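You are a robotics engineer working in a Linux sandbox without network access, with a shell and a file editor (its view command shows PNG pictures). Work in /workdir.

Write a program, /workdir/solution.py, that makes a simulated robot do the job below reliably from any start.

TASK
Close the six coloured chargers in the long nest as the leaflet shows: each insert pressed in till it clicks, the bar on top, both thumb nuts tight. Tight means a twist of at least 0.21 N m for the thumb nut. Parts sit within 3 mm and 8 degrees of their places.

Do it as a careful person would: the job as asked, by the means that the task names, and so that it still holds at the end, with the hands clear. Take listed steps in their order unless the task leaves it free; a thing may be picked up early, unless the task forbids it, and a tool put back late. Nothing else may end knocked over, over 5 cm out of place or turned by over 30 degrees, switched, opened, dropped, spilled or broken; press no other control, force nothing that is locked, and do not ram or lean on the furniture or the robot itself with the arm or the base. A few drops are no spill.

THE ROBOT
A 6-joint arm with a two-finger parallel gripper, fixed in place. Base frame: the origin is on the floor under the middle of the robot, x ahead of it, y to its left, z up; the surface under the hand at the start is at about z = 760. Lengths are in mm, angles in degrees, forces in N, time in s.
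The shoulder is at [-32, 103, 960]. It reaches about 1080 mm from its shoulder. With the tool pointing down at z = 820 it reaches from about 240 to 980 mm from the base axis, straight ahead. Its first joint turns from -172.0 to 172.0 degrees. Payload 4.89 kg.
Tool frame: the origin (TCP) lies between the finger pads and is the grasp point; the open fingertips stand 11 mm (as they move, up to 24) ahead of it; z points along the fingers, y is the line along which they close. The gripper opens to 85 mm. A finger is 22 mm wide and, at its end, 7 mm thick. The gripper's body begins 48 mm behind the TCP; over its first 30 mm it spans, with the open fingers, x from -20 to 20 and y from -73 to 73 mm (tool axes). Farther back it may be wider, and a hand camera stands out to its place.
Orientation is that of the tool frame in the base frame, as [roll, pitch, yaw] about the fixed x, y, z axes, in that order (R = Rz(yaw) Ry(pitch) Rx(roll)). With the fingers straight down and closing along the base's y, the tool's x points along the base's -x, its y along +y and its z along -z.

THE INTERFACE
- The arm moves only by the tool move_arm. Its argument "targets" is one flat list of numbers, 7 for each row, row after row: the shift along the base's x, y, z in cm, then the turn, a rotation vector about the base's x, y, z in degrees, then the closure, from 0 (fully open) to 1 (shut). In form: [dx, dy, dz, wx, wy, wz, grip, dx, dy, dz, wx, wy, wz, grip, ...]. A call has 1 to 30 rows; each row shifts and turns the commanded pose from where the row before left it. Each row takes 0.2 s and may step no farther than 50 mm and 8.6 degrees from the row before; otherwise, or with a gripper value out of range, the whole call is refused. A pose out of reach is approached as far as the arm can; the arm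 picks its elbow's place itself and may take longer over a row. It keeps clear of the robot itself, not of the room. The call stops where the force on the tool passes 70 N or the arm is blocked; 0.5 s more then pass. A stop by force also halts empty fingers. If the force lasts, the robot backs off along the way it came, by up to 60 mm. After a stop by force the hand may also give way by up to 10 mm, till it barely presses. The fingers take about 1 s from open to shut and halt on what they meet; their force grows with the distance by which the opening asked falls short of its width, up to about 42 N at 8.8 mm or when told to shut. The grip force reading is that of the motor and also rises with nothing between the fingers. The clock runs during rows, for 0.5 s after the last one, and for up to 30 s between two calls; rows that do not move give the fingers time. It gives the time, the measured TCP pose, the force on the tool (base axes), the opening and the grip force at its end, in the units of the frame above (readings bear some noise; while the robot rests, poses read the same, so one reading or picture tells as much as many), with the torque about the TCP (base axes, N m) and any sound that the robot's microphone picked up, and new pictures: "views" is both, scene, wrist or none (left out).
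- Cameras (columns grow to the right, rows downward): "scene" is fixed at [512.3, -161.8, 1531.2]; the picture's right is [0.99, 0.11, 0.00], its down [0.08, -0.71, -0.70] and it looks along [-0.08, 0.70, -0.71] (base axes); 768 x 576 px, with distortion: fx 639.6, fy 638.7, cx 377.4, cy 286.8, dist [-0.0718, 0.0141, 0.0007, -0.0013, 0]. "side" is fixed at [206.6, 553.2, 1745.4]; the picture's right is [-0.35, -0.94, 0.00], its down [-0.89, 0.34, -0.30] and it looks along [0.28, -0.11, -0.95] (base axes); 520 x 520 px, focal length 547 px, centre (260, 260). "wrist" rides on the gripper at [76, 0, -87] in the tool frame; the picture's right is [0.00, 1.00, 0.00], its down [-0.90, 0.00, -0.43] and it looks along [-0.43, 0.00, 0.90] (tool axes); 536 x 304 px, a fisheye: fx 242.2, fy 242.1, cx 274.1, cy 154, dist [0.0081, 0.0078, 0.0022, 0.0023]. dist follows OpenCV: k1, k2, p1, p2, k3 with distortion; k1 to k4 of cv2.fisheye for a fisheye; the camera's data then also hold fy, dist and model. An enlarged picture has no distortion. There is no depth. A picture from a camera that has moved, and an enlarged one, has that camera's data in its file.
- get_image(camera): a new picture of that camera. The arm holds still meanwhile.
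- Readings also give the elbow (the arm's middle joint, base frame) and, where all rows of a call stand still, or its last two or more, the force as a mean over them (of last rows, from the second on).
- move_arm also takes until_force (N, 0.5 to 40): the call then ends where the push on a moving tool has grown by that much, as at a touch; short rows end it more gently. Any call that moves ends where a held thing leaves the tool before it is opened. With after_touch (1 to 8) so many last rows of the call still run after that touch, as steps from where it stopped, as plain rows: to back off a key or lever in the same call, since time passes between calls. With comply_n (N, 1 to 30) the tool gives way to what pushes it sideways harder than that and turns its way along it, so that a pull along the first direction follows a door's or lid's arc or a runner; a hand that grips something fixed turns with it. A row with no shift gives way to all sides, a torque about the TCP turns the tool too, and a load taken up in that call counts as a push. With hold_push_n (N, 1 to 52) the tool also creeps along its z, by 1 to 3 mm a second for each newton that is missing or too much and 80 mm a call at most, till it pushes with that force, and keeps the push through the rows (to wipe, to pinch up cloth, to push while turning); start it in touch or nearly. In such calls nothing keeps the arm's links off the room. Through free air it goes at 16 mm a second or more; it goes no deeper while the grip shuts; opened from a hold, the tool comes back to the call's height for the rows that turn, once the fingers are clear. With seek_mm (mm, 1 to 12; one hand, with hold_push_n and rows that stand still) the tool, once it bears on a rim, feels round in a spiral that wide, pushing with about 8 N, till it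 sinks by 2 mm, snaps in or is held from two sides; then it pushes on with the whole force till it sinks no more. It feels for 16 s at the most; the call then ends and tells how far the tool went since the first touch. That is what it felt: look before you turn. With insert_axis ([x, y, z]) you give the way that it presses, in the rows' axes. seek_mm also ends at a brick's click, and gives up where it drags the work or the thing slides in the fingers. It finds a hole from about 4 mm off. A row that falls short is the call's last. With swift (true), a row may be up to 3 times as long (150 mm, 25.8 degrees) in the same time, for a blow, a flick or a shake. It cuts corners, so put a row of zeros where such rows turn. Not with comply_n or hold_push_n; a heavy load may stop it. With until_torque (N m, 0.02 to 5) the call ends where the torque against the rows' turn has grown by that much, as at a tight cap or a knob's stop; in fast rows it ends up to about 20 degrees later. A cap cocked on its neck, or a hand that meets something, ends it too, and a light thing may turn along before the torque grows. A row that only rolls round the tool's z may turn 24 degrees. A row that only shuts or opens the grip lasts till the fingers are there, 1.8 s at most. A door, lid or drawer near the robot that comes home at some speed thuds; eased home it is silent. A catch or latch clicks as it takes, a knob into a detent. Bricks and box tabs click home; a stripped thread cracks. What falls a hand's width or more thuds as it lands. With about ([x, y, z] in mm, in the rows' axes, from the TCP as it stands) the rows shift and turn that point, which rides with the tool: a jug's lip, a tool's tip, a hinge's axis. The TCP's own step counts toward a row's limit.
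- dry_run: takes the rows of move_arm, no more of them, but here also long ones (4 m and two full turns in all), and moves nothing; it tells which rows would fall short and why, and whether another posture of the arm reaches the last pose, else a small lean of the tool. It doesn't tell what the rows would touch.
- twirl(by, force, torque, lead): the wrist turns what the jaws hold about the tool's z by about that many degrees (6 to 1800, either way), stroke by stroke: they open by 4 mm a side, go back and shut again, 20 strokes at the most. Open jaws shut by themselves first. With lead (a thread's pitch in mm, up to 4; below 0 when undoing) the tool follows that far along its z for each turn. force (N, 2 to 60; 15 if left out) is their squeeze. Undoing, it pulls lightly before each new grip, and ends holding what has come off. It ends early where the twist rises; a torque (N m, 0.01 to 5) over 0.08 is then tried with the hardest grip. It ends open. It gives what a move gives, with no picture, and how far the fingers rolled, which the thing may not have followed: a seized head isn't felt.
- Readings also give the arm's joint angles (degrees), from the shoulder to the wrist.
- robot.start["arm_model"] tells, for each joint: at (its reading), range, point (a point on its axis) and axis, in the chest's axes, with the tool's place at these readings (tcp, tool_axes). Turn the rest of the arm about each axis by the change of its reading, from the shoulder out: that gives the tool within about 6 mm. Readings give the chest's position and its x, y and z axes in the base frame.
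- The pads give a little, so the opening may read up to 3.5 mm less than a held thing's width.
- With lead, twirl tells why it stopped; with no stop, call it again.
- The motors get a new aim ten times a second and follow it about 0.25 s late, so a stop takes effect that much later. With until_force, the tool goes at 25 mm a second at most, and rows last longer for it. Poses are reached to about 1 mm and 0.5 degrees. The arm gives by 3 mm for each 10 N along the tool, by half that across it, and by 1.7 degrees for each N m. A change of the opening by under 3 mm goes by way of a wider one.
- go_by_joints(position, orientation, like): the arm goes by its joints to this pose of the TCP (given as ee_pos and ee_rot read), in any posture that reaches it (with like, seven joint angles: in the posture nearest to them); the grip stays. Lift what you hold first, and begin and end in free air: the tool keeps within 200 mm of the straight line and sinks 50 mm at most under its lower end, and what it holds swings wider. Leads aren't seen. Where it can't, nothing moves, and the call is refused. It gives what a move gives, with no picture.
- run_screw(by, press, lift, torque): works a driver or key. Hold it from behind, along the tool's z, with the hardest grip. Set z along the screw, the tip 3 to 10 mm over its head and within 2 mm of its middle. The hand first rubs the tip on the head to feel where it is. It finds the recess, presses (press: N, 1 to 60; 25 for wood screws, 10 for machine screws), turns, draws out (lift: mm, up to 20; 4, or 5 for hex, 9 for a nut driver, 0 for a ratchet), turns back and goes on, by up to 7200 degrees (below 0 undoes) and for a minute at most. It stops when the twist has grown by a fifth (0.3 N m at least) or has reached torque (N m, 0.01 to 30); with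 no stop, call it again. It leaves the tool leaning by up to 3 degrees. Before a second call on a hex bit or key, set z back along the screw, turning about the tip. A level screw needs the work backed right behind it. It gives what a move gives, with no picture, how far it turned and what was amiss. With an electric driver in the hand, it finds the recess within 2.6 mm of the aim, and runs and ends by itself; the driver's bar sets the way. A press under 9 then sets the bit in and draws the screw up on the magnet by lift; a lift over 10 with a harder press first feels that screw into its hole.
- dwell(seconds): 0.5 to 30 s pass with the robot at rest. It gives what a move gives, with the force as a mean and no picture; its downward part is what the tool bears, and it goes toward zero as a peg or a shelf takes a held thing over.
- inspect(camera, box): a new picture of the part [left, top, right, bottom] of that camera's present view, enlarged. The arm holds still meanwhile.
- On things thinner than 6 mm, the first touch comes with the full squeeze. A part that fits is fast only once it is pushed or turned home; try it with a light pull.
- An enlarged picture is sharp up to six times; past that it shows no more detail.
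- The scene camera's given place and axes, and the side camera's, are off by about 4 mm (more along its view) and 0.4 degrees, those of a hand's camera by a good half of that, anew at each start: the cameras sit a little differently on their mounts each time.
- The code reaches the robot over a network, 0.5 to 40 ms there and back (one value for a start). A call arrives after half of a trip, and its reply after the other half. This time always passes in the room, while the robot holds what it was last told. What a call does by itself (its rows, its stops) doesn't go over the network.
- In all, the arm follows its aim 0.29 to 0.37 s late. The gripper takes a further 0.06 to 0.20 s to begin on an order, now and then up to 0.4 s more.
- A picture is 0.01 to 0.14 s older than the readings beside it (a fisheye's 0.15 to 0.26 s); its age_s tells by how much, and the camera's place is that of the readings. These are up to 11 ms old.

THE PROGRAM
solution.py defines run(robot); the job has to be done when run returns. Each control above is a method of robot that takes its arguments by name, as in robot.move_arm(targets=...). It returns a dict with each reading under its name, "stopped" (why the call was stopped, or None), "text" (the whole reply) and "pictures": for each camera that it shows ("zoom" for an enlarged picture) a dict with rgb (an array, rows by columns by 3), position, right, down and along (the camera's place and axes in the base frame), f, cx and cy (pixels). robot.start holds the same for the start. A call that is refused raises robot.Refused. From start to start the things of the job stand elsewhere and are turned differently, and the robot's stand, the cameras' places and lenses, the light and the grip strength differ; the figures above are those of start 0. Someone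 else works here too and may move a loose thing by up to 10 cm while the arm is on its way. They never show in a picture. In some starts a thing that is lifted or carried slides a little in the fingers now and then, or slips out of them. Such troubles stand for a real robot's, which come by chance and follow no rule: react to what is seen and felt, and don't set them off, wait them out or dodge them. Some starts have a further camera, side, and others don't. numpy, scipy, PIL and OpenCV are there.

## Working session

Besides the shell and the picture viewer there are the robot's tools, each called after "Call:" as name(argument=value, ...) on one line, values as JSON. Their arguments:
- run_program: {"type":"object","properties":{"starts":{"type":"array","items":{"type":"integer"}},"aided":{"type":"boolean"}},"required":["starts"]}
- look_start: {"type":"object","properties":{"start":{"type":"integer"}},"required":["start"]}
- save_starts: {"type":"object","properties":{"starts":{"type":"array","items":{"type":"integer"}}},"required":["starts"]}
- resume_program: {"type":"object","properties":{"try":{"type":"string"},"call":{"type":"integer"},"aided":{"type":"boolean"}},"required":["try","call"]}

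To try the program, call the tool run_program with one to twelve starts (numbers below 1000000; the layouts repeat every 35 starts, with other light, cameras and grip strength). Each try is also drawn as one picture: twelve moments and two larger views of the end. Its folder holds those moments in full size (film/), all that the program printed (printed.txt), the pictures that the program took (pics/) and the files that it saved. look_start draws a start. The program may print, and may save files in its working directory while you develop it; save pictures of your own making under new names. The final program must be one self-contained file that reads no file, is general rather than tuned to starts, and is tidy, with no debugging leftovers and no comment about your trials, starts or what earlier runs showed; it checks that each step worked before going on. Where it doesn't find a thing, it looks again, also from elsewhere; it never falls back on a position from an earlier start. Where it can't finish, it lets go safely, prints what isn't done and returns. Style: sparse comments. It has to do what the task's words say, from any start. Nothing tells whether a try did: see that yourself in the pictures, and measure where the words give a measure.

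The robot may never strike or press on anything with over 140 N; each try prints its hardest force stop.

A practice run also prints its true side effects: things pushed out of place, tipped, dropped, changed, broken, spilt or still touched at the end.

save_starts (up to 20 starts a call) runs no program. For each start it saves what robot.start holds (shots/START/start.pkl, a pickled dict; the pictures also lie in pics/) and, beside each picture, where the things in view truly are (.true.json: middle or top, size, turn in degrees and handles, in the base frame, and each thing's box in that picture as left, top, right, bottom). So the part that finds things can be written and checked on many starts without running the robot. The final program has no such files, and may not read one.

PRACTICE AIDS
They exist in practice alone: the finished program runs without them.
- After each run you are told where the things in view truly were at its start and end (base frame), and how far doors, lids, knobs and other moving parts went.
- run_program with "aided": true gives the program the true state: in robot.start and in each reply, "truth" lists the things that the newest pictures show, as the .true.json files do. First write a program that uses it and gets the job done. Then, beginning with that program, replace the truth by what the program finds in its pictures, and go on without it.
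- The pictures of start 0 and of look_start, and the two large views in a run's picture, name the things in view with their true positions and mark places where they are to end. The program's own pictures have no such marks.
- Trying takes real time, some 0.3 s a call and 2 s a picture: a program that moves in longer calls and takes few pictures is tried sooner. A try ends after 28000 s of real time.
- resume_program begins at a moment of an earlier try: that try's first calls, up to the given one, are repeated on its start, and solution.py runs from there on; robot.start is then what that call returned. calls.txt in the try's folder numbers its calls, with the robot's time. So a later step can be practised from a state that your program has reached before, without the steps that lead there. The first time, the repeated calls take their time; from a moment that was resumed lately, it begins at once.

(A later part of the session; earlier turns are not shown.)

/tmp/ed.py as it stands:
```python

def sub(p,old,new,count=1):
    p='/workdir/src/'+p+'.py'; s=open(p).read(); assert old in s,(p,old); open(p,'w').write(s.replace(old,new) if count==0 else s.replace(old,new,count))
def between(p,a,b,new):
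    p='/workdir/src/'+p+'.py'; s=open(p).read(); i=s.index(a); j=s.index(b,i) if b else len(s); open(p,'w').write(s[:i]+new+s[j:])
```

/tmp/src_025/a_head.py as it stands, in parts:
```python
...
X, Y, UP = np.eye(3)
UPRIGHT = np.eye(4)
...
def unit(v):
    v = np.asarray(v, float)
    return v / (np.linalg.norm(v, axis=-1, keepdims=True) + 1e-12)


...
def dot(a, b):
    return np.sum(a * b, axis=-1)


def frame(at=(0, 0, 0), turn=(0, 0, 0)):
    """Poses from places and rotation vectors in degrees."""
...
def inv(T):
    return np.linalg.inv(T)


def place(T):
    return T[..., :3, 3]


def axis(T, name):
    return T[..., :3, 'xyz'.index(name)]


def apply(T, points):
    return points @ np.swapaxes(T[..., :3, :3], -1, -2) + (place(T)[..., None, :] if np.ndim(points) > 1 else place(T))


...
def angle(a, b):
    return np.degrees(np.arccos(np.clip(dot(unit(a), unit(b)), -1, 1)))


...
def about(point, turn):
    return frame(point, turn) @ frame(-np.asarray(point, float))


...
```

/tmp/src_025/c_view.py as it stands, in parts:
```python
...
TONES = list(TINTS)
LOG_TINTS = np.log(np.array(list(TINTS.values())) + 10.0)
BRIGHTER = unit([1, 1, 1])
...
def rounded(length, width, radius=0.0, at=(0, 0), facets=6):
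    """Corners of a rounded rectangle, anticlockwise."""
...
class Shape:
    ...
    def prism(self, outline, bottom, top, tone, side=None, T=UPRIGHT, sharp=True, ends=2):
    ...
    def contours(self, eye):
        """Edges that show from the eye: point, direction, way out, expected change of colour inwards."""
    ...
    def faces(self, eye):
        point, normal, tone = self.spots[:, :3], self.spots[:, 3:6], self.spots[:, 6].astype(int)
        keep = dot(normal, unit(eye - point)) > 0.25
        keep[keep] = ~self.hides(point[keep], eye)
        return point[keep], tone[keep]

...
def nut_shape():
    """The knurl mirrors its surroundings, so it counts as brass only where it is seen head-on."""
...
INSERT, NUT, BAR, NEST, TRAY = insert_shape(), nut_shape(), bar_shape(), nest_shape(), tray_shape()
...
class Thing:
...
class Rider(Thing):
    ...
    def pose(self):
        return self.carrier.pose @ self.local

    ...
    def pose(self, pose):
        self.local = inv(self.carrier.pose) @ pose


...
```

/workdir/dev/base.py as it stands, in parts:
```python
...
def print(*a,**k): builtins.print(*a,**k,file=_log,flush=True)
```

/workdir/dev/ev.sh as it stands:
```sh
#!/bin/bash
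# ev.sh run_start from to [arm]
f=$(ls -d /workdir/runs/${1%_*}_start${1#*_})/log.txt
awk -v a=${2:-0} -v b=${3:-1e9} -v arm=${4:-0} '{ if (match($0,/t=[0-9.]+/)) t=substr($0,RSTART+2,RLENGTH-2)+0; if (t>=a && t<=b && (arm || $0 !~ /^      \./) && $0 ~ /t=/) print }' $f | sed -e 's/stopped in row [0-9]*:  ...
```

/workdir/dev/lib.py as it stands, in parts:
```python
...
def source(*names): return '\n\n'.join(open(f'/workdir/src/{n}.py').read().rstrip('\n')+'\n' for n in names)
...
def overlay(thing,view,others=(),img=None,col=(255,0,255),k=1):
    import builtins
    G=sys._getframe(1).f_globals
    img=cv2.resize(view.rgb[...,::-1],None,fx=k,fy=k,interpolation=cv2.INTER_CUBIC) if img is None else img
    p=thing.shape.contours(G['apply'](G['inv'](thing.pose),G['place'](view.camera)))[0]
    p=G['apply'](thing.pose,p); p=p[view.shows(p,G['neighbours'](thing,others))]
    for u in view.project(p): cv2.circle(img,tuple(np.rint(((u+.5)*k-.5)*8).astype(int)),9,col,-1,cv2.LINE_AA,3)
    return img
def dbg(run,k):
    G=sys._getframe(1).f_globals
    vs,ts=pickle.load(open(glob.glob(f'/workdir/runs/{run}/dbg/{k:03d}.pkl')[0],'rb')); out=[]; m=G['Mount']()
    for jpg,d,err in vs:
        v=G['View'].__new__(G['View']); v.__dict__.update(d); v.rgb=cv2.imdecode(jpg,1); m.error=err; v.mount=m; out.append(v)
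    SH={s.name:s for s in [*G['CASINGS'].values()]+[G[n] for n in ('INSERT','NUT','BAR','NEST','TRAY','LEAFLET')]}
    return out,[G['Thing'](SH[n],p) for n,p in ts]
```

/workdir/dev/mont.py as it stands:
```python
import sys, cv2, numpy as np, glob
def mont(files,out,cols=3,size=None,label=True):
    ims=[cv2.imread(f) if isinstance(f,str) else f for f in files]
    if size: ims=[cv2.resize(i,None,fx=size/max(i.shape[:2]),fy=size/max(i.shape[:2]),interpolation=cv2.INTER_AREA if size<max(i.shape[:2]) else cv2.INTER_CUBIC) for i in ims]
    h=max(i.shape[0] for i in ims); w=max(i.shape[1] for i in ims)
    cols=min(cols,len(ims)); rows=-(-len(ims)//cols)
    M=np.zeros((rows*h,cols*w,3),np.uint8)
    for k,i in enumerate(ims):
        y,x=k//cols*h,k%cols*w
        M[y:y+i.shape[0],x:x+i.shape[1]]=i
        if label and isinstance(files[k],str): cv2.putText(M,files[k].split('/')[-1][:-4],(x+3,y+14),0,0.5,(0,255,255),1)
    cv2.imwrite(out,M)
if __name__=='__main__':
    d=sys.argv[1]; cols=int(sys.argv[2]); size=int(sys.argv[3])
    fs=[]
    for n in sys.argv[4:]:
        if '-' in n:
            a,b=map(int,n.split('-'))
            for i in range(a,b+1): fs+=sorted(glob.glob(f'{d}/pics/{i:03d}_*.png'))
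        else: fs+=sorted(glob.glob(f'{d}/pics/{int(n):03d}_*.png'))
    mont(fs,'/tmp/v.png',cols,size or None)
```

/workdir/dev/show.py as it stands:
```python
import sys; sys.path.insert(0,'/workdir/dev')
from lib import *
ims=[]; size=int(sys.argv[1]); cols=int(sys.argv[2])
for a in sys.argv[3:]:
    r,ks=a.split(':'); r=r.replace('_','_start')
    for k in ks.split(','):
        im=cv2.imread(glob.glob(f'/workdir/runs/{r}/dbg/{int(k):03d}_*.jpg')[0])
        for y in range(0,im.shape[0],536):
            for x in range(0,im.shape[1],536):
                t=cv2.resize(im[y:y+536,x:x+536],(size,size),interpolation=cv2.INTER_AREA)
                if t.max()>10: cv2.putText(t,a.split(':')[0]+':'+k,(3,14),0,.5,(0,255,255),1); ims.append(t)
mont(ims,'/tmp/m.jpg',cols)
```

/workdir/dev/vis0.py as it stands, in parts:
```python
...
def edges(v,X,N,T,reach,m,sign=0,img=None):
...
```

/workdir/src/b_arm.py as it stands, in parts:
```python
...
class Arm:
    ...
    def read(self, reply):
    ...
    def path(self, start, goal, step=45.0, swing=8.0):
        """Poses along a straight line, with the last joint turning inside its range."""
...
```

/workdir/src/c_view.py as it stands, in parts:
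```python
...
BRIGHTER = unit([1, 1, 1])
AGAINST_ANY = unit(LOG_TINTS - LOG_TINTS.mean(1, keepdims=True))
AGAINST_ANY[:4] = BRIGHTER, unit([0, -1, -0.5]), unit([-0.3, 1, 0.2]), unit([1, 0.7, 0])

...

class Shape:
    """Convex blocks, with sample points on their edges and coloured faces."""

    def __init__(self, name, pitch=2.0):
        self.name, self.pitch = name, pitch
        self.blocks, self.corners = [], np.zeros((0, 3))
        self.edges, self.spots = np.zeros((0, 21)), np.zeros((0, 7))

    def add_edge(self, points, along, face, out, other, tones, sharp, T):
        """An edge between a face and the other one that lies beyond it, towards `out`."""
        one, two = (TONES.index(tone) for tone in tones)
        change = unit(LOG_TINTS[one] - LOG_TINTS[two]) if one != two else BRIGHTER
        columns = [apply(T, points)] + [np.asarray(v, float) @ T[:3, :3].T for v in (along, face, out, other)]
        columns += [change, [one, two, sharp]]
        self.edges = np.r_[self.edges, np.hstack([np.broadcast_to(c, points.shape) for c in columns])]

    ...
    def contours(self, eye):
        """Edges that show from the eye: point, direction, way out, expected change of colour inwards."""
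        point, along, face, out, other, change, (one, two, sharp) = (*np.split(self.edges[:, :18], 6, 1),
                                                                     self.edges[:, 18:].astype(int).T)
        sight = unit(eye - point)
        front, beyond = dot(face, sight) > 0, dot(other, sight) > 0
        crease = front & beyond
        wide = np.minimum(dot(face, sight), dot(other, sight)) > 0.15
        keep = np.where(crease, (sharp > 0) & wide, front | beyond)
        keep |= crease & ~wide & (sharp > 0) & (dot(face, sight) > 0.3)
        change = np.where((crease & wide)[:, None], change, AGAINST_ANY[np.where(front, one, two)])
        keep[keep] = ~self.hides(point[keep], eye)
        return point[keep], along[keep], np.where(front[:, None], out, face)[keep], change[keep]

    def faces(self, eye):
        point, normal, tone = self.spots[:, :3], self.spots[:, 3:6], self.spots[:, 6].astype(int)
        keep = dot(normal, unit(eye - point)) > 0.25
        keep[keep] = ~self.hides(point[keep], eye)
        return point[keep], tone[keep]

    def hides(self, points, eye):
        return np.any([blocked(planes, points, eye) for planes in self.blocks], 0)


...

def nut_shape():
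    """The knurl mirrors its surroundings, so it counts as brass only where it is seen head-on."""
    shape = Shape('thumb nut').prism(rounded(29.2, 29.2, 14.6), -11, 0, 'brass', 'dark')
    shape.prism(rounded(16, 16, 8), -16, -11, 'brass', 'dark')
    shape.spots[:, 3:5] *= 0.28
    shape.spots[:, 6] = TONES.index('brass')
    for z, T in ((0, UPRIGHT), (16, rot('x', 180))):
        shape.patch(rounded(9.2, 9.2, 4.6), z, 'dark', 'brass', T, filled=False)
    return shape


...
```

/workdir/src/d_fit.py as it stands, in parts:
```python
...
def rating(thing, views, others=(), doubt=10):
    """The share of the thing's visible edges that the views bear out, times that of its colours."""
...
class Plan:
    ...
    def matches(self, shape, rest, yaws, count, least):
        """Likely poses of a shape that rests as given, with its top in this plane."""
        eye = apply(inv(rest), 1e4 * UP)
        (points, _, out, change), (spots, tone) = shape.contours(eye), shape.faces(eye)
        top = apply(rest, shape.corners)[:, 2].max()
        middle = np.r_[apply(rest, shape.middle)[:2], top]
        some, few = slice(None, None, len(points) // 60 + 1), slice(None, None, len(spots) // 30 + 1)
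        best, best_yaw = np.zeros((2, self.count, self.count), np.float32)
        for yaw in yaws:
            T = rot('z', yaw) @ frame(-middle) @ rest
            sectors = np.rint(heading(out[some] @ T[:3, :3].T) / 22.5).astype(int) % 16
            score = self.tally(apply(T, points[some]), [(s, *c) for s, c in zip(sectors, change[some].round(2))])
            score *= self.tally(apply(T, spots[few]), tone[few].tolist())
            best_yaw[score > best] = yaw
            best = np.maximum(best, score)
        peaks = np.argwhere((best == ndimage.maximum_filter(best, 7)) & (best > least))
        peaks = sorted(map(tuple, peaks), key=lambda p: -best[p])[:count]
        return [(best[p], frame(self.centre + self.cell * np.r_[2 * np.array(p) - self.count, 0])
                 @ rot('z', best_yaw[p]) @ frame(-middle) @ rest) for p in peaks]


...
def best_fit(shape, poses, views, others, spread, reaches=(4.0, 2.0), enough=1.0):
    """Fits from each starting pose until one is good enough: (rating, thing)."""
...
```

```bash
cd /workdir && W=200 dev/ev.sh 027_7 | head -80;  W=200 dev/ev.sh 027_11 | head -80
```

```text
t=7 [001] fixtures 0.43 0.92
t=24 [002] nest [417.54 546.5 800.72] 0.97 [0.0, 1.0] [-1.29 0.5 -1.23] | truth closing nest [ -0.47 0.5 -25.78] yaw -46.0 tilt 0
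t=42 [003] survey [('thumb nut', 0.85, ([156., -33., 4.])), ('thumb nut', 0.85, ([-156., -33., 4.])), ('thumb nut', 0.45, ([ 230., -203., -20.])), ('thumb nut', 0.32, ([-22., -62., 6.])), ('thumb nut'
t=57 [004] study thumb nut 0.71 [664.12 554.67 791.61] 0.44 | truth thumb nut [ 0.12 -0.33 -1.39] yaw -45.0 tilt 0
t=57 setup 34.57 29.56
t=73 [005] last look 0.83 [-0. -0.03 -0.06] | truth thumb nut [ 0.13 -0.31 -1.46] yaw -45.0 tilt 0
t=78 gripped [ 1.09 -0.65 -0.15] 30.1
t=103 [006] study thumb nut 0.24 [497.91 300.62 775.02] 96.78 | truth thumb nut [-0.09 -2.38 1.02] yaw 160.0 tilt 90
t=103 TROUBLE setup list index out of range
t=118 [007] study thumb nut 0.76 [443.4 775.16 791.51] 0.17 | truth thumb nut [-0.6 0.16 -1.49] yaw -45.0 tilt 0
t=118 setup 34.66 29.83
t=131 [008] last look 0.74 [-0.01 0.02 -0.13] | truth thumb nut [-0.57 0.17 -1.62] yaw -45.0 tilt 0
t=136 gripped [-0.08 0.43 0.44] 28.3
t=166 [009] survey [('thumb nut', 0.48, ([ 227., -213., -20.])), ('thumb nut', 0.32, ([-22., -77., 7.]))]
t=182 [010] study thumb nut 0.09 [587.35 379.94 773.81] 143.95 | truth yellow casing [ -5.65 -4.06 -14.19] yaw 26.0 tilt 0
t=195 [011] study thumb nut 0.3 [513.57 648.71 795.57] 35.92 | truth yellow casing [-1.43 -9.29 2.57] yaw 45.0 tilt 0
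t=195 TROUBLE no thumb nut was found that can be taken
t=215 [012] survey [('thumb nut', 0.44, ([ 230., -203., -20.])), ('thumb nut', 0.36, ([-21., -70., 6.]))]
t=229 [013] study thumb nut 0.12 [597.95 381.79 770.66] 158.42 | truth yellow casing [ 4.95 -2.21 -17.34] yaw 26.0 tilt 0
t=236 [014] study thumb nut 0.22 [511.67 649.65 799. ] 144.16 | truth yellow casing [-3.33 -8.35 6. ] yaw 45.0 tilt 0
t=236 TROUBLE no thumb nut was found that can be taken
t=276 [015] survey [('thumb nut', 0.47, ([ 215., -329., -13.])), ('thumb nut', 0.42, ([-25., -64., 15.])), ('thumb nut', 0.4, ([ 226., -199., -13.])), ('thumb nut', 0.38, ([-277., -232., -14.]))]
t=306 [016] study thumb nut 0.21 [497.61 302.91 773.15] 90.2 | truth thumb nut [-0.39 -0.09 -0.85] yaw 160.0 tilt 90
t=314 [017] study thumb nut 0.22 [216.6 719.51 772.91] 90.32 | truth thumb nut [-4.4 2.51 -1.09] yaw 62.0 tilt 90
t=323 [018] study thumb nut 0.27 [512.58 665.67 806.51] 110.95 | truth yellow casing [-2.42 7.67 13.51] yaw 45.0 tilt 0
t=331 [019] study thumb nut 0.28 [597.75 385.49 778.33] 103.76 | truth yellow casing [ 4.75 1.49 -9.67] yaw 26.0 tilt 0
t=331 TROUBLE no thumb nut was found that can be taken
t=368 [020] survey [('thumb nut', 0.44, ([ 229., -202., -13.])), ('thumb nut', 0.4, ([-23., -54., 15.])), ('thumb nut', 0.4, ([-278., -232., -14.])), ('thumb nut', 0.37, ([ 213., -330., -13.])), ('thu
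t=396 [021] study thumb nut 0.11 [686.57 655.04 797.77] 161.63 | truth ins [27.57 48.04 8.77] yaw 45.0 tilt 0
t=404 [022] study thumb nut 0.21 [523.08 659.33 803.32] 92.19 | truth yellow casing [ 8.08 1.33 10.32] yaw 45.0 tilt 0
t=416 [023] study thumb nut 0.22 [216.7 719.5 772.71] 90.3 | truth thumb nut [-4.3 2.5 -1.29] yaw 62.0 tilt 90
t=426 [024] study thumb nut 0.24 [497.69 303.47 775.86] 102.64 | truth thumb nut [-0.31 0.47 1.86] yaw 160.0 tilt 90
t=433 [025] study thumb nut 0.17 [507.3 645.28 803.7 ] 93.02 | truth yellow casing [ -7.7 -12.72 10.7 ] yaw 45.0 tilt 0
t=440 [026] study thumb nut 0.16 [596.63 386.63 780.75] 125.96 | truth yellow casing [ 3.63 2.63 -7.25] yaw 26.0 tilt 0
t=440 TROUBLE no thumb nut was found that can be taken
t=479 [027] survey [('thumb nut', 0.44, ([-26., -64., 15.])), ('thumb nut', 0.43, ([ 224., -213., -13.])), ('thumb nut', 0.37, ([ 213., -330., -13.])), ('thumb nut', 0.34, ([-20., -78., 15.])), ('thum
t=509 [028] study thumb nut 0.15 [586.14 385.96 776.23] 97.62 | truth yellow casing [ -6.86 1.96 -11.77] yaw 26.0 tilt 0
t=517 [029] study thumb nut 0.22 [498.58 301.68 773.6 ] 96.09 | truth thumb nut [ 0.58 -1.32 -0.4 ] yaw 160.0 tilt 90
t=526 [030] study thumb nut 0.22 [216.66 719.49 773.2 ] 89.83 | truth thumb nut [-4.34 2.49 -0.8 ] yaw 62.0 tilt 90
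t=534 [031] study thumb nut 0.25 [514.73 664.4 801.95] 93.28 | truth yellow casing [-0.27 6.4 8.95] yaw 45.0 tilt 0
t=542 [032] study thumb nut 0.27 [510.5 647.72 795.02] 52.41 | truth yellow casing [ -4.5 -10.28 2.02] yaw 45.0 tilt 0
t=542 TROUBLE no thumb nut was found that can be taken
t=579 [033] survey [('thumb nut', 0.46, ([-21., -54., 15.])), ('thumb nut', 0.42, ([ 224., -213., -13.])), ('thumb nut', 0.38, ([ 214., -330., -13.])), ('thumb nut', 0.32, ([-19., -78., 15.])), ('thum
t=613 [034] study thumb nut 0.09 [686.58 654.62 797.53] 161.0 | truth ins [27.58 47.62 8.53] yaw 45.0 tilt 0
t=621 [035] study thumb nut 0.22 [522.04 658.1 803.32] 88.87 | truth yellow casing [ 7.04 0.1 10.32] yaw 45.0 tilt 0
t=628 [036] study thumb nut 0.19 [589.96 379.23 775.53] 94.46 | truth yellow casing [ -3.04 -4.77 -12.47] yaw 26.0 tilt 0
t=641 [037] study thumb nut 0.23 [497.61 303.43 775.74] 102.64 | truth thumb nut [-0.39 0.43 1.74] yaw 160.0 tilt 90
t=649 [038] study thumb nut 0.22 [216.71 719.69 772.9 ] 89.81 | truth thumb nut [-4.29 2.69 -1.1 ] yaw 62.0 tilt 90
t=662 [039] study thumb nut 0.17 [596.23 382.28 773.99] 106.55 | truth yellow casing [ 3.23 -1.72 -14.01] yaw 26.0 tilt 0
t=669 [040] study thumb nut 0.25 [512.33 651.98 799.93] 129.13 | truth yellow casing [-2.67 -6.02 6.93] yaw 45.0 tilt 0
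t=669 TROUBLE no thumb nut was found that can be taken
t=706 [041] survey [('thumb nut', 0.42, ([ 224., -212., -13.])), ('thumb nut', 0.39, ([-25., -62., 15.])), ('thumb nut', 0.32, ([-19., -77., 15.])), ('thumb nut', 0.31, ([ 211., -330., -12.])), ('thum
t=733 [042] study thumb nut 0.1 [686.6 654.92 797.52] 161.3 | truth ins [27.6 47.92 8.52] yaw 45.0 tilt 0
t=741 [043] study thumb nut 0.29 [514.27 663.59 806.3 ] 81.93 | truth yellow casing [-0.73 5.59 13.3 ] yaw 45.0 tilt 0
t=752 [044] study thumb nut 0.21 [497.5 300.46 775.85] 92.4 | truth thumb nut [-0.5 -2.54 1.85] yaw 160.0 tilt 90
t=760 [045] study thumb nut 0.18 [216.98 723.35 773.39] 91.37 | truth thumb nut [-4.02 6.35 -0.61] yaw 62.0 tilt 90
t=768 [046] study thumb nut 0.16 [590.01 380.04 775.13] 86.64 | truth yellow casing [ -2.99 -3.96 -12.87] yaw 26.0 tilt 0
t=775 [047] study thumb nut 0.29 [509.42 647.57 802.87] 87.3 | truth yellow casing [ -5.58 -10.43 9.87] yaw 45.0 tilt 0
t=775 TROUBLE no thumb nut was found that can be taken
t=814 [048] survey [('thumb nut', 0.47, ([ 215., -329., -13.])), ('thumb nut', 0.39, ([-22., -73., 9.])), ('thumb nut', 0.38, ([-25., -51., 15.])), ('thumb nut', 0.3, ([ 234., -199., -13.])), ('thumb 
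t=834 [049] study thumb nut 0.16 [527.53 665.23 803.31] 91.84 | truth yellow casing [12.53 7.23 10.31] yaw 45.0 tilt 0
t=849 [050] study thumb nut 0.11 [689.57 653.46 794.8 ] 179.52 | truth ins [30.57 46.46 5.8 ] yaw 45.0 tilt 0
t=860 [051] study thumb nut 0.15 [600.29 378.25 774.97] 86.8 | truth yellow casing [ 7.29 -5.75 -13.03] yaw 26.0 tilt 0
t=869 [052] study thumb nut 0.15 [591.53 383.27 775.74] 91.07 | truth yellow casing [ -1.47 -0.73 -12.26] yaw 26.0 tilt 0
t=876 [053] study thumb nut 0.23 [498.75 301.49 773.54] 96.87 | truth thumb nut [ 0.75 -1.51 -0.46] yaw 160.0 tilt 90
t=885 [054] study thumb nut 0.16 [220.7 718.76 773.45] 95.19 | truth thumb nut [-0.3 1.76 -0.55] yaw 62.0 tilt 90
t=896 [055] study thumb nut 0.22 [511.4 651.77 796.14] 177.17 | truth yellow casing [-3.6 -6.23 3.14] yaw 45.0 tilt 0
t=896 TROUBLE no thumb nut was found that can be taken
t=5 [001] fixtures 0.45 0.91
t=26 [002] nest [553.94 255.61 801.26] 0.96 [0.0, 1.0] [ 1.99 -2.63 1.08] | truth closing nest [ -0.05 0.6 -25.24] yaw -63.0 tilt 0
t=44 [003] survey [('thumb nut', 0.88, ([156., -33., 5.])), ('thumb nut', 0.87, ([-156., -33., 5.])), ('thumb nut', 0.43, ([114., -71., 7.])), ('thumb nut', 0.4, ([-25., -57., 7.]))]
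t=58 [004] study thumb nut 0.75 [735.22 341.91 792.42] 0.39 | truth thumb nut [ 0.22 -0.09 -0.58] yaw -45.0 tilt 0
t=58 setup 34.59 29.62
t=77 [005] last look 0.73 [0.09 0.1 0.21] | truth thumb nut [ 0.29 -0. -0.36] yaw -45.0 tilt 0
t=81 gripped [ 0.81 -0.35 -0.54] 30.1
t=86 TROUBLE setup stopped in row 14: the held thing left the tool; the commanded pose is now the measured one
t=97 [006] study thumb nut 0.79 [514.7 562.97 792.85] 0.35 | truth thumb nut [-0.3 -0.03 -0.15] yaw -45.0 tilt 0
t=97 setup 34.66 52.2
t=112 [007] last look 0.46 [-0.06 -0.1 -0.13] | truth thumb nut [-0.35 -0.13 -0.27] yaw -45.0 tilt 0
t=115 TROUBLE setup the fingers met something above the thumb nut
t=135 [008] survey [('thumb nut', 0.87, ([-156., -33., 5.])), ('thumb nut', 0.65, ([ 73., -117., -21.])), ('thumb nut', 0.44, ([115., -73., 7.])), ('thumb nut', 0.4, ([-21., -73., 6.]))]
t=156 [009] study thumb nut 0.77 [616.44 341.78 768.24] 179.4 | truth thumb nut [ 0.44 -0.22 0.24] yaw -105.0 tilt 180
t=165 [010] study thumb nut 0.23 [680.31 338.66 799.78] 142.71 | truth yellow casing [-2.69 -9.34 6.78] yaw 45.0 tilt 0
t=173 [011] study thumb nut 0.21 [583.04 437.91 799.45] 162.31 | truth yellow casing [-1.96 -7.09 6.45] yaw 45.0 tilt 0
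t=180 [012] study thumb nut 0.77 [514.7 562.73 792.42] 0.29 | truth thumb nut [-0.3 -0.27 -0.58] yaw -45.0 tilt 0
t=180 direct thumb nut 1 1 0.09 0.29 41.7
t=184 [013] last look 0.83 [ 0.07 -0.02 0.15] | truth thumb nut [-0.22 -0.3 -0.43] yaw -45.0 tilt 0
t=188 gripped [ 0.12 -0.31 -0.1 ] 29.2
t=191 TROUBLE stopped in row 7: the held thing left the tool; the commanded pose is now the measured one
t=211 [014] survey [('thumb nut', 0.75, ([-157., -33., 6.])), ('thumb nut', 0.62, ([ 72., -118., -21.])), ('thumb nut', 0.44, ([113., -72., 7.])), ('thumb nut', 0.37, ([-22., -73., 6.]))]
t=224 [015] study thumb nut 0.73 [515.12 564.22 793.93] 11.64 | truth thumb nut [ 0.12 -0.78 -0.07] yaw -25.0 tilt 13
t=224 direct thumb nut 1 4 3.66 4.7 41.7
t=229 [016] last look 0.54 [0.06 0. 0.1 ] | truth thumb nut [ 0.2 -0.76 0.04] yaw -25.0 tilt 13
t=234 gripped [-0. -0.24 0.24] 29.7
t=237 [017] hold 0.87 [-0.52 -0.13 -0.37] [ 0.06 -0.49 -0.16] | truth thumb nut [ 0.41 -0.18 -0.23] yaw -28.0 tilt 2
t=243 lowered (0, 0) 3 6.63 [ 0.07 -0.15]
t=248 [018] confirm 0.94 [('th
t=256 [019] study thumb nut 0.72 [616.42 341.94 768.21] 179.67 | truth thumb nut [ 0.42 -0.06 0.21] yaw -105.0 tilt 180
t=264 [020] study thumb nut 0.2 [680.46 342.32 798.15] 164.12 | truth yellow casing [-2.54 -5.68 5.15] yaw 45.0 tilt 0
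t=272 [021] study thumb nut 0.23 [582.82 438.35 799.27] 162.92 | truth yellow casing [-2.18 -6.65 6.27] yaw 45.0 tilt 0
t=288 [022] look round
t=288 TROUBLE no thumb nut was found that can be taken
t=314 [023] survey [('thumb nut', 0.51, ([ 71., -118., -20.])), ('thumb nut', 0.45, ([115., -62., 7.])), ('thumb nut', 0.4, ([-26., -73., 6.]))]
t=326 [024] study thumb nut 0.76 [616.38 342.16 767.7 ] 179.34 | truth thumb nut [ 0.38 0.16 -0.3 ] yaw -105.0 tilt 180
t=335 [025] study thumb nut 0.2 [685.68 353.87 800.6 ] 178.15 | truth yellow casing [2.68 5.87 7.6 ] yaw 45.0 tilt 0
t=342 [026] study thumb nut 0.21 [582.53 438.18 799.29] 143.34 | truth yellow casing [-2.47 -6.82 6.29] yaw 45.0 tilt 0
t=359 [027] look round
t=359 TROUBLE no thumb nut was found that can be taken
t=400 [028] survey [('thumb nut', 0.68, ([ 72., -118., -22.])), ('thumb nut', 0.43, ([115., -63., 7.])), ('thumb nut', 0.4, ([-26., -71., 15.])), ('thumb nut', 0.26, ([-26., -50., 15.]))]
t=423 [029] study thumb nut 0.78 [616.34 342.06 767.62] 179.17 | truth thumb nut [ 0.34 0.06 -0.38] yaw -105.0 tilt 180
t=431 [030] study thumb nut 0.15 [599.14 452.82 805.07] 92.74 | truth yellow casing [14.14 7.82 12.07] yaw 45.0 tilt 0
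t=439 [031] study thumb nut 0.21 [685.53 353.08 800.72] 178.27 | truth yellow casing [2.53 5.08 7.72] yaw 45.0 tilt 0
t=445 [032] study thumb nut 0.24 [581.41 442.1 801.15] 83.54 | truth yellow casing [-3.59 -2.9 8.15] yaw 45.0 tilt 0
t=462 [033] look round
t=462 TROUBLE no thumb nut was found that can be taken
t=505 [034] survey [('thumb nut', 0.61, ([ 72., -117., -20.])), ('thumb nut', 0.44, ([115., -63., 7.])), ('thumb nut', 0.41, ([-26., -64., 15.]))]
t=534 [035] study thumb nut 0.76 [616.47 342.03 767.8 ] 179.76 | truth thumb nut [ 0.47 0.03 -0.2 ] yaw -105.0 tilt 180
t=542 [036] study thumb nut 0.22 [582.94 455.95 802.95] 87.46 | truth yellow casing [-2.06 10.95 9.95] yaw 45.0 tilt 0
t=551 [037] study thumb nut 0.2 [685.55 354.07 800.57] 178.19 | truth yellow casing [2.55 6.07 7.57] yaw 45.0 tilt 0
t=567 [038] look round
t=567 TROUBLE no thumb nut was found that can be taken
t=610 [039] survey [('thumb nut', 0.66, ([ 72., -118., -22.])), ('thumb nut', 0.41, ([111., -76., 15.])), ('thumb nut', 0.37, ([-23., -73., 9.])), ('thumb nut', 0.34, ([114., -54., 15.])), ('thumb nut
t=636 [040] study thumb nut 0.78 [616.47 342.06 767.97] 179.43 | truth thumb nut [ 0.47 0.06 -0.03] yaw -105.0 tilt 180
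t=646 [041] study thumb nut 0.25 [728.42 568.8 772.36] 68.92 | truth ins [-5.58 -4.2 5.36] yaw 124.0 tilt 87
t=654 [042] study thumb nut 0.16 [599.13 452.83 805.13] 92.01 | truth yellow casing [14.13 7.83 12.13] yaw 45.0 tilt 0
t=661 [043] study thumb nut 0.23 [675.16 345.99 795.47] 53.51 | truth yellow casing [-7.84 -2.01 2.47] yaw 45.0 tilt 0
t=672 [044] study thumb nut 0.22 [688.7 350.61 798.75] 123.9 | truth yellow casing [5.7 2.61 5.75] yaw 45.0 tilt 0
t=679 [045] study thumb nut 0.21 [582.95 439.13 796.11] 177.81 | truth yellow casing [-2.05 -5.87 3.11] yaw 45.0 tilt 0
t=694 [046] look round
t=694 TROUBLE no thumb nut was found that can be taken
t=736 [047] survey [('thumb nut', 0.64, ([ 72., -118., -22.])), ('thumb nut', 0.43, ([115., -63., 7.])), ('thumb nut', 0.41, ([-25., -63., 15.]))]
t=757 [048] study thumb nut 0.79 [616.45 342.13 767.68] 179.45 | truth thumb nut [ 0.45 0.13 -0.32] yaw -105.0 tilt 180
t=765 [049] study thumb nut 0.24 [589.05 448.35 800.75] 78.33 | truth yellow casing [4.05 3.35 7.75] yaw 45.0 tilt 0
t=773 [050] study thumb nut 0.19 [685.42 354.33 800.24] 165.7 | truth yellow casing [2.42 6.33 7.24] yaw 45.0 tilt 0
t=788 [051] look round
t=788 TROUBLE no thumb nut was found that can be taken
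t=829 [052] survey [('thumb nut', 0.63, ([ 72., -118., -21.])), ('thumb nut', 0.45, ([115., -62., 7.])), ('thumb nut', 0.4, ([-26., -64., 15.]))]
t=851 [053] study thumb nut 0.77 [616.37 342.04 767.72] 179.69 | truth thumb nut [ 0.37 0.04 -0.28] yaw -105.0 tilt 180
t=858 [054] study thumb nut 0.23 [586.13 452.12 802.95] 92.82 | truth yellow casing [1.13 7.12 9.95] yaw 45.0 tilt 0
t=866 [055] study thumb nut 0.19 [685.64 354.02 800.94] 178.19 | truth yellow casing [2.64 6.02 7.94] yaw 45.0 tilt 0
t=882 [056] look round
t=882 TROUBLE no thumb nut was found that can be taken
t=923 [057] survey [('thumb nut', 0.66, ([ 72., -118., -22.])), ('thumb nut', 0.44, ([110., -71., 16.])), ('thumb nut', 0.43, ([-26., -70., 15.])), ('thumb nut', 0.28, ([ -6., 120., -13.])), ('thumb n
t=944 [058] study thumb nut 0.78 [616.3 342.05 767.61] 179.48 | truth thumb nut [ 0.3 0.05 -0.39] yaw -105.0 tilt 180
t=954 [059] study thumb nut 0.23 [726.47 566.93 771.22] 83.78 | truth ins [-7.53 -6.07 4.22] yaw 124.0 tilt 87
t=962 [060] study thumb nut 0.27 [676.35 346.64 804.22] 89.49 | truth yellow casing [-6.65 -1.36 11.22] yaw 45.0 tilt 0
t=973 [061] study thumb nut 0.22 [685.11 355.04 799.54] 126.51 | truth yellow casing [2.11 7.04 6.54] yaw 45.0 tilt 0
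t=980 [062] study thumb nut 0.23 [577.52 445.43 798.3 ] 71.9 | truth yellow casing [-7.48 0.43 5.3 ] yaw 45.0 tilt 0
```

```bash
cd /workdir && python3 dev/show.py 400 4 027_2:6,7 027_7:6,16,17 027_11:9
```

```text
(no output)
```

View /tmp/m.jpg

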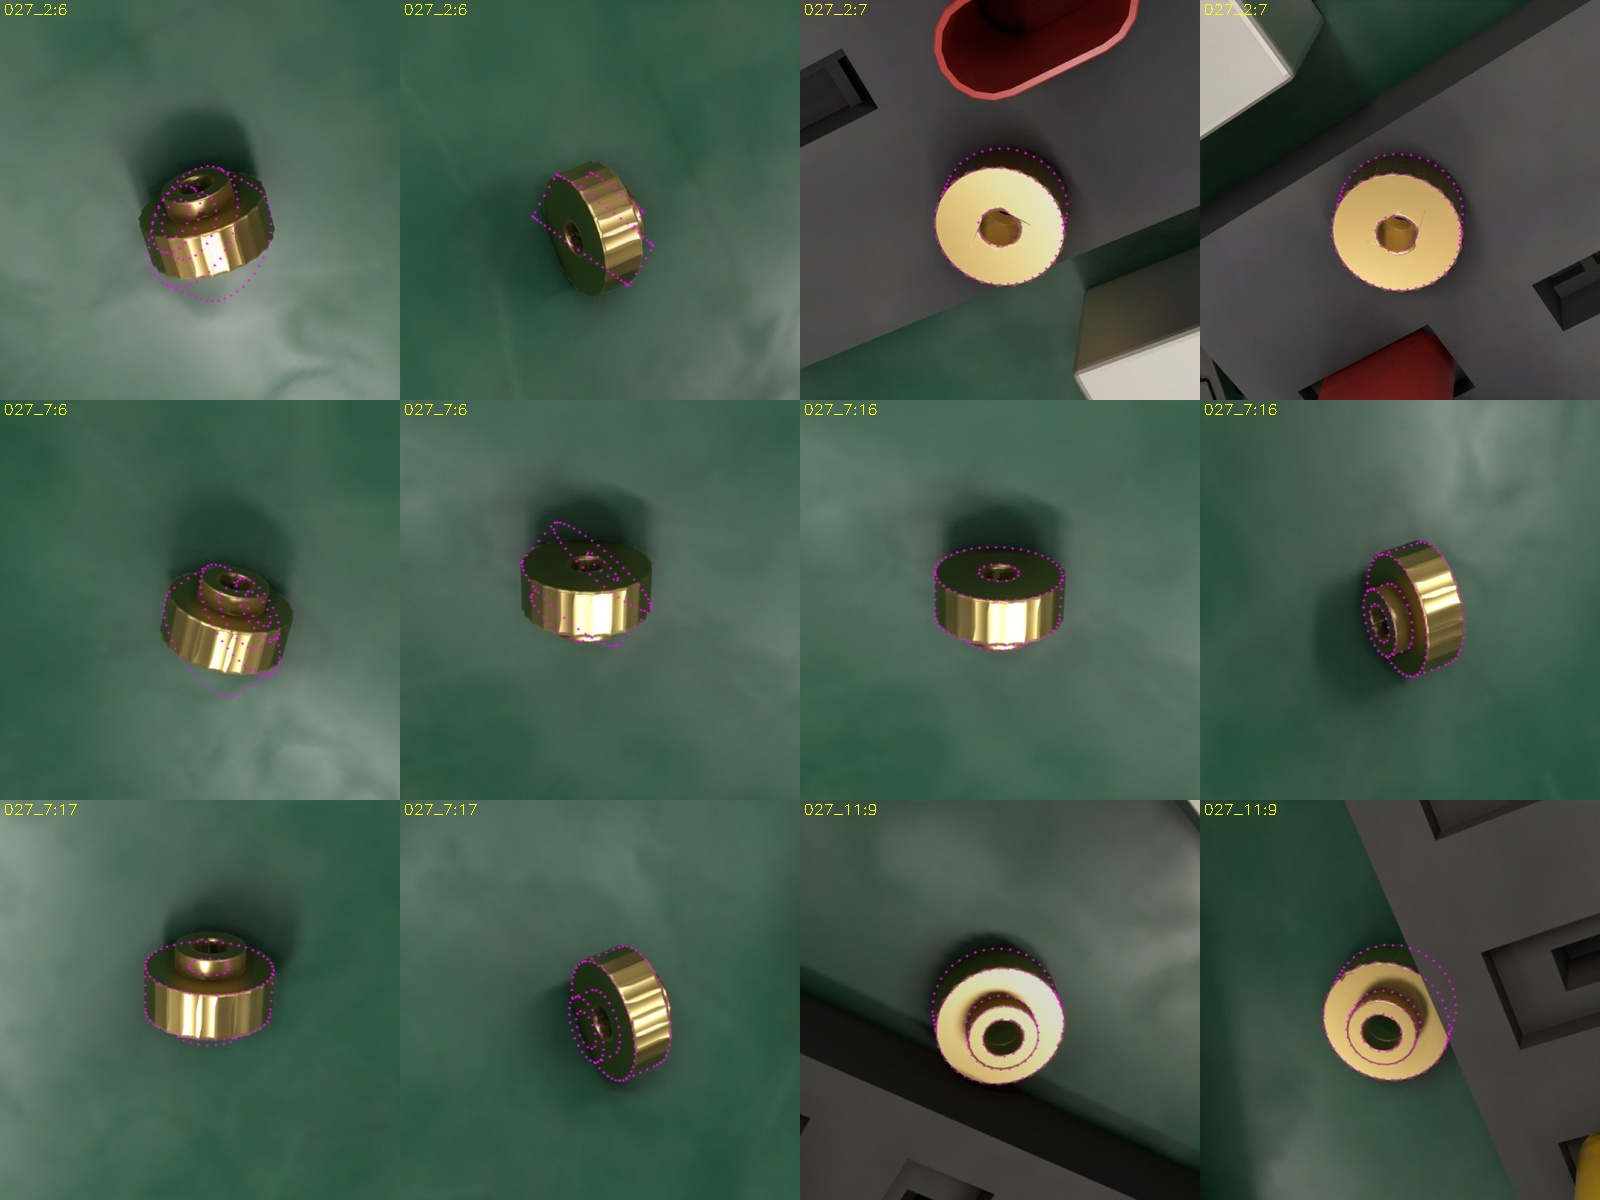

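```bash
cd /workdir && cp -r src /tmp/src_027 && grep -n "contours\|\.faces(" -r src dev/note.py dev/lib.py dev/offline.py && cat dev/note.py && cat dev/offline.py && cat /tmp/n1.py
```

```text
src/c_view.py:112:    def contours(self, eye):
src/d_fit.py:21:    points, along, out, change = thing.shape.contours(apply(inv(thing.pose), place(view.camera)))
src/d_fit.py:109:        points, tone = thing.shape.faces(apply(inv(thing.pose), place(view.camera)))
src/d_fit.py:162:        (points, _, out, change), (spots, tone) = shape.contours(eye), shape.faces(eye)
dev/note.py:19:                p = apply(t.pose, t.shape.contours(apply(inv(t.pose), place(view.camera)))[0]); p = p[view.shows(p)]
dev/lib.py:23:    p=thing.shape.contours(G['apply'](G['inv'](thing.pose),G['place'](view.camera)))[0]
import os, pickle, time
np.set_printoptions(suppress=True, linewidth=200, precision=2, legacy='1.25')
_log = open('log.txt', 'w'); _n = [0, 0.0, 0]; os.makedirs('dbg', exist_ok=True)
_truth = []
def note(*a, reply=None, aim=None, views=None, things=(), truth=0):
    if truth != 0:
        _truth[:] = truth or []; return
    if reply is not None:
        _n[1] = reply['time']; _n[2] += 1
        print('      . t=%.1f' % reply['time'], reply['ee_pos'], reply['ee_rot'], 'err', None if aim is None else np.array(reply['ee_pos']) - place(aim), 'F', reply['contact_force'], 'w', reply['width'], (reply.get('stopped') or '')[:110], reply.get('heard', ''), file=_log, flush=True)
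        return
    tag = ''
    if views:
        _n[0] += 1; tag = '[%03d]' % _n[0]; ims = []
        for view in views:
            img = view.rgb[..., ::-1].copy()
            for t in things:
                if t is None: continue
                p = apply(t.pose, t.shape.contours(apply(inv(t.pose), place(view.camera)))[0]); p = p[view.shows(p)]
                for u in view.project(p): cv2.circle(img, tuple(np.rint(u * 8).astype(int)), 8, (255, 0, 255), -1, cv2.LINE_AA, 3)
            ims.append(cv2.resize(img, (536, 536)) if img.shape[:2] != (536, 536) else img)
        while len(ims) > 3 and len(ims) % 3: ims.append(0 * ims[0])
        cv2.imwrite('dbg/%03d_%s.jpg' % (_n[0], a[0].replace(' ', '_')), np.vstack([np.hstack(ims[k:k + 3]) for k in range(0, len(ims), 3)]))
        pickle.dump(([(cv2.imencode('.jpg', v.rgb, [1, 97])[1], {k: x for k, x in v.__dict__.items() if k not in ('rgb', 'mount')}, v.mount.error) for v in views], [(t.shape.name, t.pose) for t in things if t]), open('dbg/%03d.pkl' % _n[0], 'wb'))
    if len(things) == 1 and _truth and things[0]:
        t = min(_truth, key=lambda t: norm(things[0].middle - t['centre']))
        a += ('| truth', t['name'], things[0].middle - t['centre'], 'yaw', t['yaw'], 'tilt', t['tilt'])
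    print('t=%.0f cpu=%.0f' % (_n[1], time.process_time()), tag, *[round(float(x), 2) if isinstance(x, (float, np.floating)) else x for x in a], file=_log, flush=True)
import sys,re,time; sys.path.insert(0,'/workdir/dev')
from lib import *
def note(*a,**k):
    if a and a[0] in ('park','direct'):
        if a[0]=='park' or a[3]>30: print('    ',*[round(float(x),1) if isinstance(x,(float,np.floating)) else x for x in a],'cpu %.1f'%(time.time()-T0[0]))
exec(source('a_head','b_arm','c_view','d_fit','e_find','f_space','g_grasp','h_cell','i_job'))
T0=[0]
class Fake(Job):
    def __init__(s,run):
        class R: pass
        rb=R(); rb.start=pickle.load(open('/workdir/shots/0/start.pkl','rb')); super().__init__(rb)
        L=open(f'/workdir/runs/{run}/log.txt').read(); k=int(re.search(r'\[(\d+)\] survey',L)[1])
        s.views,ts=dbg(run,k); s.tray,s.nest,s.leaflet=ts[:3]; s.bench=s.nest.pose[2,3]-NEST_HEIGHT; s.overviews=dbg(run,1)[0]; s.overviews[0].mount=s.views[0].mount
        s.ground=Relief(np.r_[place(s.tray.pose)[:2]-520,s.bench])
    def looks(s,*w): list(w); return s.views
    def look_round(s,p): print('     look round',apply(inv(s.tray.pose),p.middle).round())
    def study(s,p): T0[0]=time.time(); return s.views if p.score>SURE else []
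    def pick(s,p,g,v): s.loose.remove(p); s.held=p
    def set_down(s,pose): s.loose.append(Thing(s.held.shape,pose))
    def put(s,*a): pass
    def finish(s,seat,pose): s.fitted[seat]=Rider(seat.shape,pose,s.nest)
if __name__=='__main__':
  for r in sys.argv[1:]:
    j=Fake(r.replace('_','_start')); t=time.time(); j.survey({s.shape for s in j.open_seats()},set(CASINGS.values()),[],False)
    print(r,'survey %.0fs'%(time.time()-t),[(t.shape.name[:3],round(float(t.score),2)) for t in j.loose if t.score<.7],len([t for t in j.loose if t.score>SURE]))
    try:
        for _ in range(40):
            seats=next(filter(None,([s for s in st if s not in j.fitted] for st in STEPS)),None)
            if not seats: break
            j.advance(seats)
    except Trouble as e: print('  TROUBLE',e)
import sys,re,time; sys.path.insert(0,'/workdir/dev')
from lib import *
def note(*a,**k): pass
exec(source('a_head','b_arm','c_view','d_fit','e_find'))
for f in sorted(glob.glob('/workdir/runs/025*/log.txt')):
    r=f.split('/')[-2]
    for m in re.finditer(r'\[(\d+)\] study thumb nut ([\d.]+).*truth thumb nut.*tilt (\d+)',open(f).read()):
        vs,ts=dbg(r+'/',int(m[1])); p=ts[0].pose; out=[]
        for q in (p, p@about(-5.5*UP,(0,180,0))):
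            s,t=best_fit(NUT,[q],vs,[],(2,2,2,6,6,5),(5,2.5,1.3)); out+=[round(s,2),round(t.middle[2],1),round(angle(axis(t.pose,'z'),UP))]
        print(r,m[1],m[3],[float(x) for x in out])
```

```bash
cd /workdir && python3 - <<'E'
exec(open('/tmp/ed.py').read())
sub('c_view',"""AGAINST_ANY = unit(LOG_TINTS - LOG_TINTS.mean(1, keepdims=True))
""","""AGAINST = unit(LOG_TINTS[:, None] - LOG_TINTS) + np.eye(len(TONES))[..., None] * BRIGHTER
AGAINST_ANY = unit(LOG_TINTS - LOG_TINTS.mean(1, keepdims=True))
""")
sub('c_view',"""class Shape:
""","""def dull(tone, normal, sight, up):
    \"\"\"Where brass mirrors the bench rather than the ceiling.\"\"\"
    return (tone == TONES.index('brass')) & ((2 * dot(normal, sight)[:, None] * normal - sight) @ up < 0.3)


class Shape:
""")
sub('c_view',"np.zeros((0, 21))","np.zeros((0, 18))")
sub('c_view',"""        one, two = (TONES.index(tone) for tone in tones)
        change = unit(LOG_TINTS[one] - LOG_TINTS[two]) if one != two else BRIGHTER
""","")
sub('c_view',"columns += [change, [one, two, sharp]]","columns.append([*map(TONES.index, tones), sharp])")
between('c_view',"    def contours(self, eye):","        front, beyond =","""    def contours(self, eye, up):
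        \"\"\"Edges that show from the eye: point, direction, way out, expected change of colour inwards.\"\"\"
        point, along, face, out, other = np.split(self.edges[:, :15], 5, 1)
        one, two, sharp = self.edges[:, 15:].astype(int).T
        sight = unit(eye - point)
        one, two = (np.where(dull(*side, sight, up), TONES.index('dark'), side[0]) for side in ((one, face), (two, other)))
""")
sub('c_view',"np.where((crease & wide)[:, None], change, AGAINST_ANY","np.where((crease & wide)[:, None], AGAINST[one, two], AGAINST_ANY")
sub('c_view',"def faces(self, eye):","def faces(self, eye, up):")
sub('c_view',"""        keep = dot(normal, unit(eye - point)) > 0.25
""","""        sight = unit(eye - point)
        keep = (dot(normal, sight) > 0.25) & ~dull(tone, normal, sight, up)
""")
between('c_view',"def nut_shape():","    for z, T in ((0, UPRIGHT)","""def nut_shape():
    shape = Shape('thumb nut').prism(rounded(29.2, 29.2, 14.6), -11, 0, 'brass')
    shape.prism(rounded(16, 16, 8), -16, -11, 'brass')
""")
sub('c_view',"""    def hides(self, points, eye):
        back = inv(self.pose)
""","""    def outlook(self, view):
        \"\"\"The camera's place and the way up, in the thing's own frame.\"\"\"
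        return apply(inv(self.pose), place(view.camera)), self.pose[2, :3]

    def hides(self, points, eye):
        back = inv(self.pose)
""")
sub('d_fit',"thing.shape.contours(apply(inv(thing.pose), place(view.camera)))","thing.shape.contours(*thing.outlook(view))")
sub('d_fit',"thing.shape.faces(apply(inv(thing.pose), place(view.camera)))","thing.shape.faces(*thing.outlook(view))")
sub('d_fit',"""        eye = apply(inv(rest), 1e4 * UP)
        (points, _, out, change), (spots, tone) = shape.contours(eye), shape.faces(eye)
""","""        up = rest[2, :3]
        (points, _, out, change), (spots, tone) = shape.contours(1e4 * up, up), shape.faces(1e4 * up, up)
""")
s=open('dev/note.py').read().replace("t.shape.contours(apply(inv(t.pose), place(view.camera)))","t.shape.contours(*t.outlook(view))"); open('dev/note.py','w').write(s)
s=open('dev/lib.py').read().replace("thing.shape.contours(G['apply'](G['inv'](thing.pose),G['place'](view.camera)))","thing.shape.contours(*thing.outlook(view))"); open('dev/lib.py','w').write(s)
E
cat > /tmp/n2.py <<'E'
import sys,re,time; sys.path.insert(0,'/workdir/dev')
from lib import *
def note(*a,**k): pass
exec(source('a_head','b_arm','c_view','d_fit','e_find'))
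ims=[]
for f in sorted(glob.glob('/workdir/runs/027*/log.txt')):
    r=f.split('/')[-2]; cnt={}
    for m in re.finditer(r'\[(\d+)\] study thumb nut ([\d.]+).*truth ([a-z ]+) \[(.*)\] yaw (\S+) tilt (\d+)',open(f).read()):
        key=(m[3],m[6]); cnt[key]=cnt.get(key,0)+1
        if cnt[key]>(7 if m[6]=='90' else 3): continue
        vs,ts=dbg(r+'/',int(m[1])); p=ts[0].pose; out=[]; true=ts[0].middle-np.array(m[4].split(),float)
        poses=[p,p@about(-8*UP,(0,180,0))]+[about(ts[0].middle,t*UP)@p for t in range(30,360,30)]
        s,t=best_fit(NUT,poses,vs,[],(2,2,2,6,6,5),(5,2.5,1.3),0.62)
        f2=Thing(NUT,t.pose@about((0, 0, -5.5), (0, 180, 0)))
        print(r,m[1],m[3],m[6],'old',m[2],'new %.2f flip %.2f'%(s,rating(f2,vs)),t.middle-true,round(angle(axis(t.pose,'z'),UP)))
        if m[6]=='90': ims+=[overlay(t,v)[118:418,118:418] for v in vs]
mont(ims,'/tmp/m.jpg',6)
E
python3 /tmp/n2.py
```

```text
027_start11 004 thumb nut 0 old 0.75 new 0.75 flip 0.45 [ 0.23 -0.09 -0.6 ] 0
027_start11 006 thumb nut 0 old 0.79 new 0.78 flip 0.48 [-0.3  -0.03 -0.15] 0
027_start11 009 thumb nut 180 old 0.77 new 0.70 flip 0.61 [ 0.46 -0.22  0.23] 179
027_start11 010 yellow casing 0 old 0.23 new 0.24 flip 0.26 [-2.35 -6.24 10.77] 141
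027_start11 011 yellow casing 0 old 0.21 new 0.23 flip 0.25 [-2.01 -7.42  8.75] 164
027_start11 012 thumb nut 0 old 0.77 new 0.76 flip 0.47 [-0.28 -0.28 -0.6 ] 0
027_start11 015 thumb nut 13 old 0.73 new 0.73 flip 0.44 [ 0.19 -0.74 -0.06] 12
027_start11 019 thumb nut 180 old 0.72 new 0.66 flip 0.58 [ 0.39 -0.08  0.19] 180
027_start11 020 yellow casing 0 old 0.2 new 0.22 flip 0.24 [-2.59 -5.97  3.96] 164
027_start11 024 thumb nut 180 old 0.76 new 0.72 flip 0.61 [ 0.34  0.14 -0.41] 180
027_start11 041 power insert 87 old 0.25 new 0.31 flip 0.21 [-5.2  -3.59  6.91] 71
027_start11 059 power insert 87 old 0.23 new 0.30 flip 0.21 [-5.68 -3.32  3.12] 89
027_start2 004 thumb nut 0 old 0.8 new 0.81 flip 0.49 [-0.05  0.39 -0.92] 0
027_start2 006 thumb nut 90 old 0.23 new 0.31 flip 0.24 [-0.51  1.73  1.89] 94
027_start2 007 thumb nut 0 old 0.78 new 0.78 flip 0.47 [-0.21 -0.22 -0.8 ] 0
027_start2 010 yellow casing 0 old 0.24 new 0.23 flip 0.24 [-2.44 -6.94  5.14] 162
027_start2 011 yellow casing 0 old 0.22 new 0.25 flip 0.23 [2.84 9.98 9.1 ] 144
027_start2 012 thumb nut 0 old 0.78 new 0.77 flip 0.47 [-0.23 -0.18 -0.86] 0
027_start2 017 yellow casing 0 old 0.25 new 0.24 flip 0.25 [-2.46 -7.    5.24] 162
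027_start7 004 thumb nut 0 old 0.71 new 0.70 flip 0.42 [ 0.04 -0.34 -1.41] 1
027_start7 006 thumb nut 90 old 0.24 new 0.64 flip 0.50 [-0.59 -0.04 -1.28] 90
027_start7 007 thumb nut 0 old 0.76 new 0.75 flip 0.46 [-0.58  0.17 -1.52] 0
027_start7 010 yellow casing 0 old 0.09 new 0.11 flip 0.12 [ -2.81  -5.08 -12.55] 144
027_start7 011 yellow casing 0 old 0.3 new 0.30 flip 0.22 [-1.37 -9.27  2.41] 37
027_start7 013 yellow casing 0 old 0.12 new 0.14 flip 0.17 [  4.24  -0.47 -18.07] 158
027_start7 016 thumb nut 90 old 0.21 new 0.58 flip 0.46 [-0.38 -0.07 -0.89] 90
027_start7 017 thumb nut 90 old 0.22 new 0.61 flip 0.43 [-0.06  0.17 -1.25] 90
027_start7 021 power insert 0 old 0.11 new 0.11 flip 0.18 [27.5  48.13  8.68] 162
027_start7 023 thumb nut 90 old 0.22 new 0.61 flip 0.44 [ 0.    0.18 -1.45] 89
027_start7 024 thumb nut 90 old 0.24 new 0.55 flip 0.45 [-0.55 -0.06 -0.99] 91
027_start7 029 thumb nut 90 old 0.22 new 0.59 flip 0.47 [-0.58 -0.12 -0.93] 90
027_start7 030 thumb nut 90 old 0.22 new 0.61 flip 0.43 [-0.04  0.21 -0.87] 90
027_start7 034 power insert 0 old 0.09 new 0.09 flip 0.14 [27.41 47.64  8.54] 161
027_start7 042 power insert 0 old 0.1 new 0.11 flip 0.17 [27.44 48.03  8.53] 162
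```

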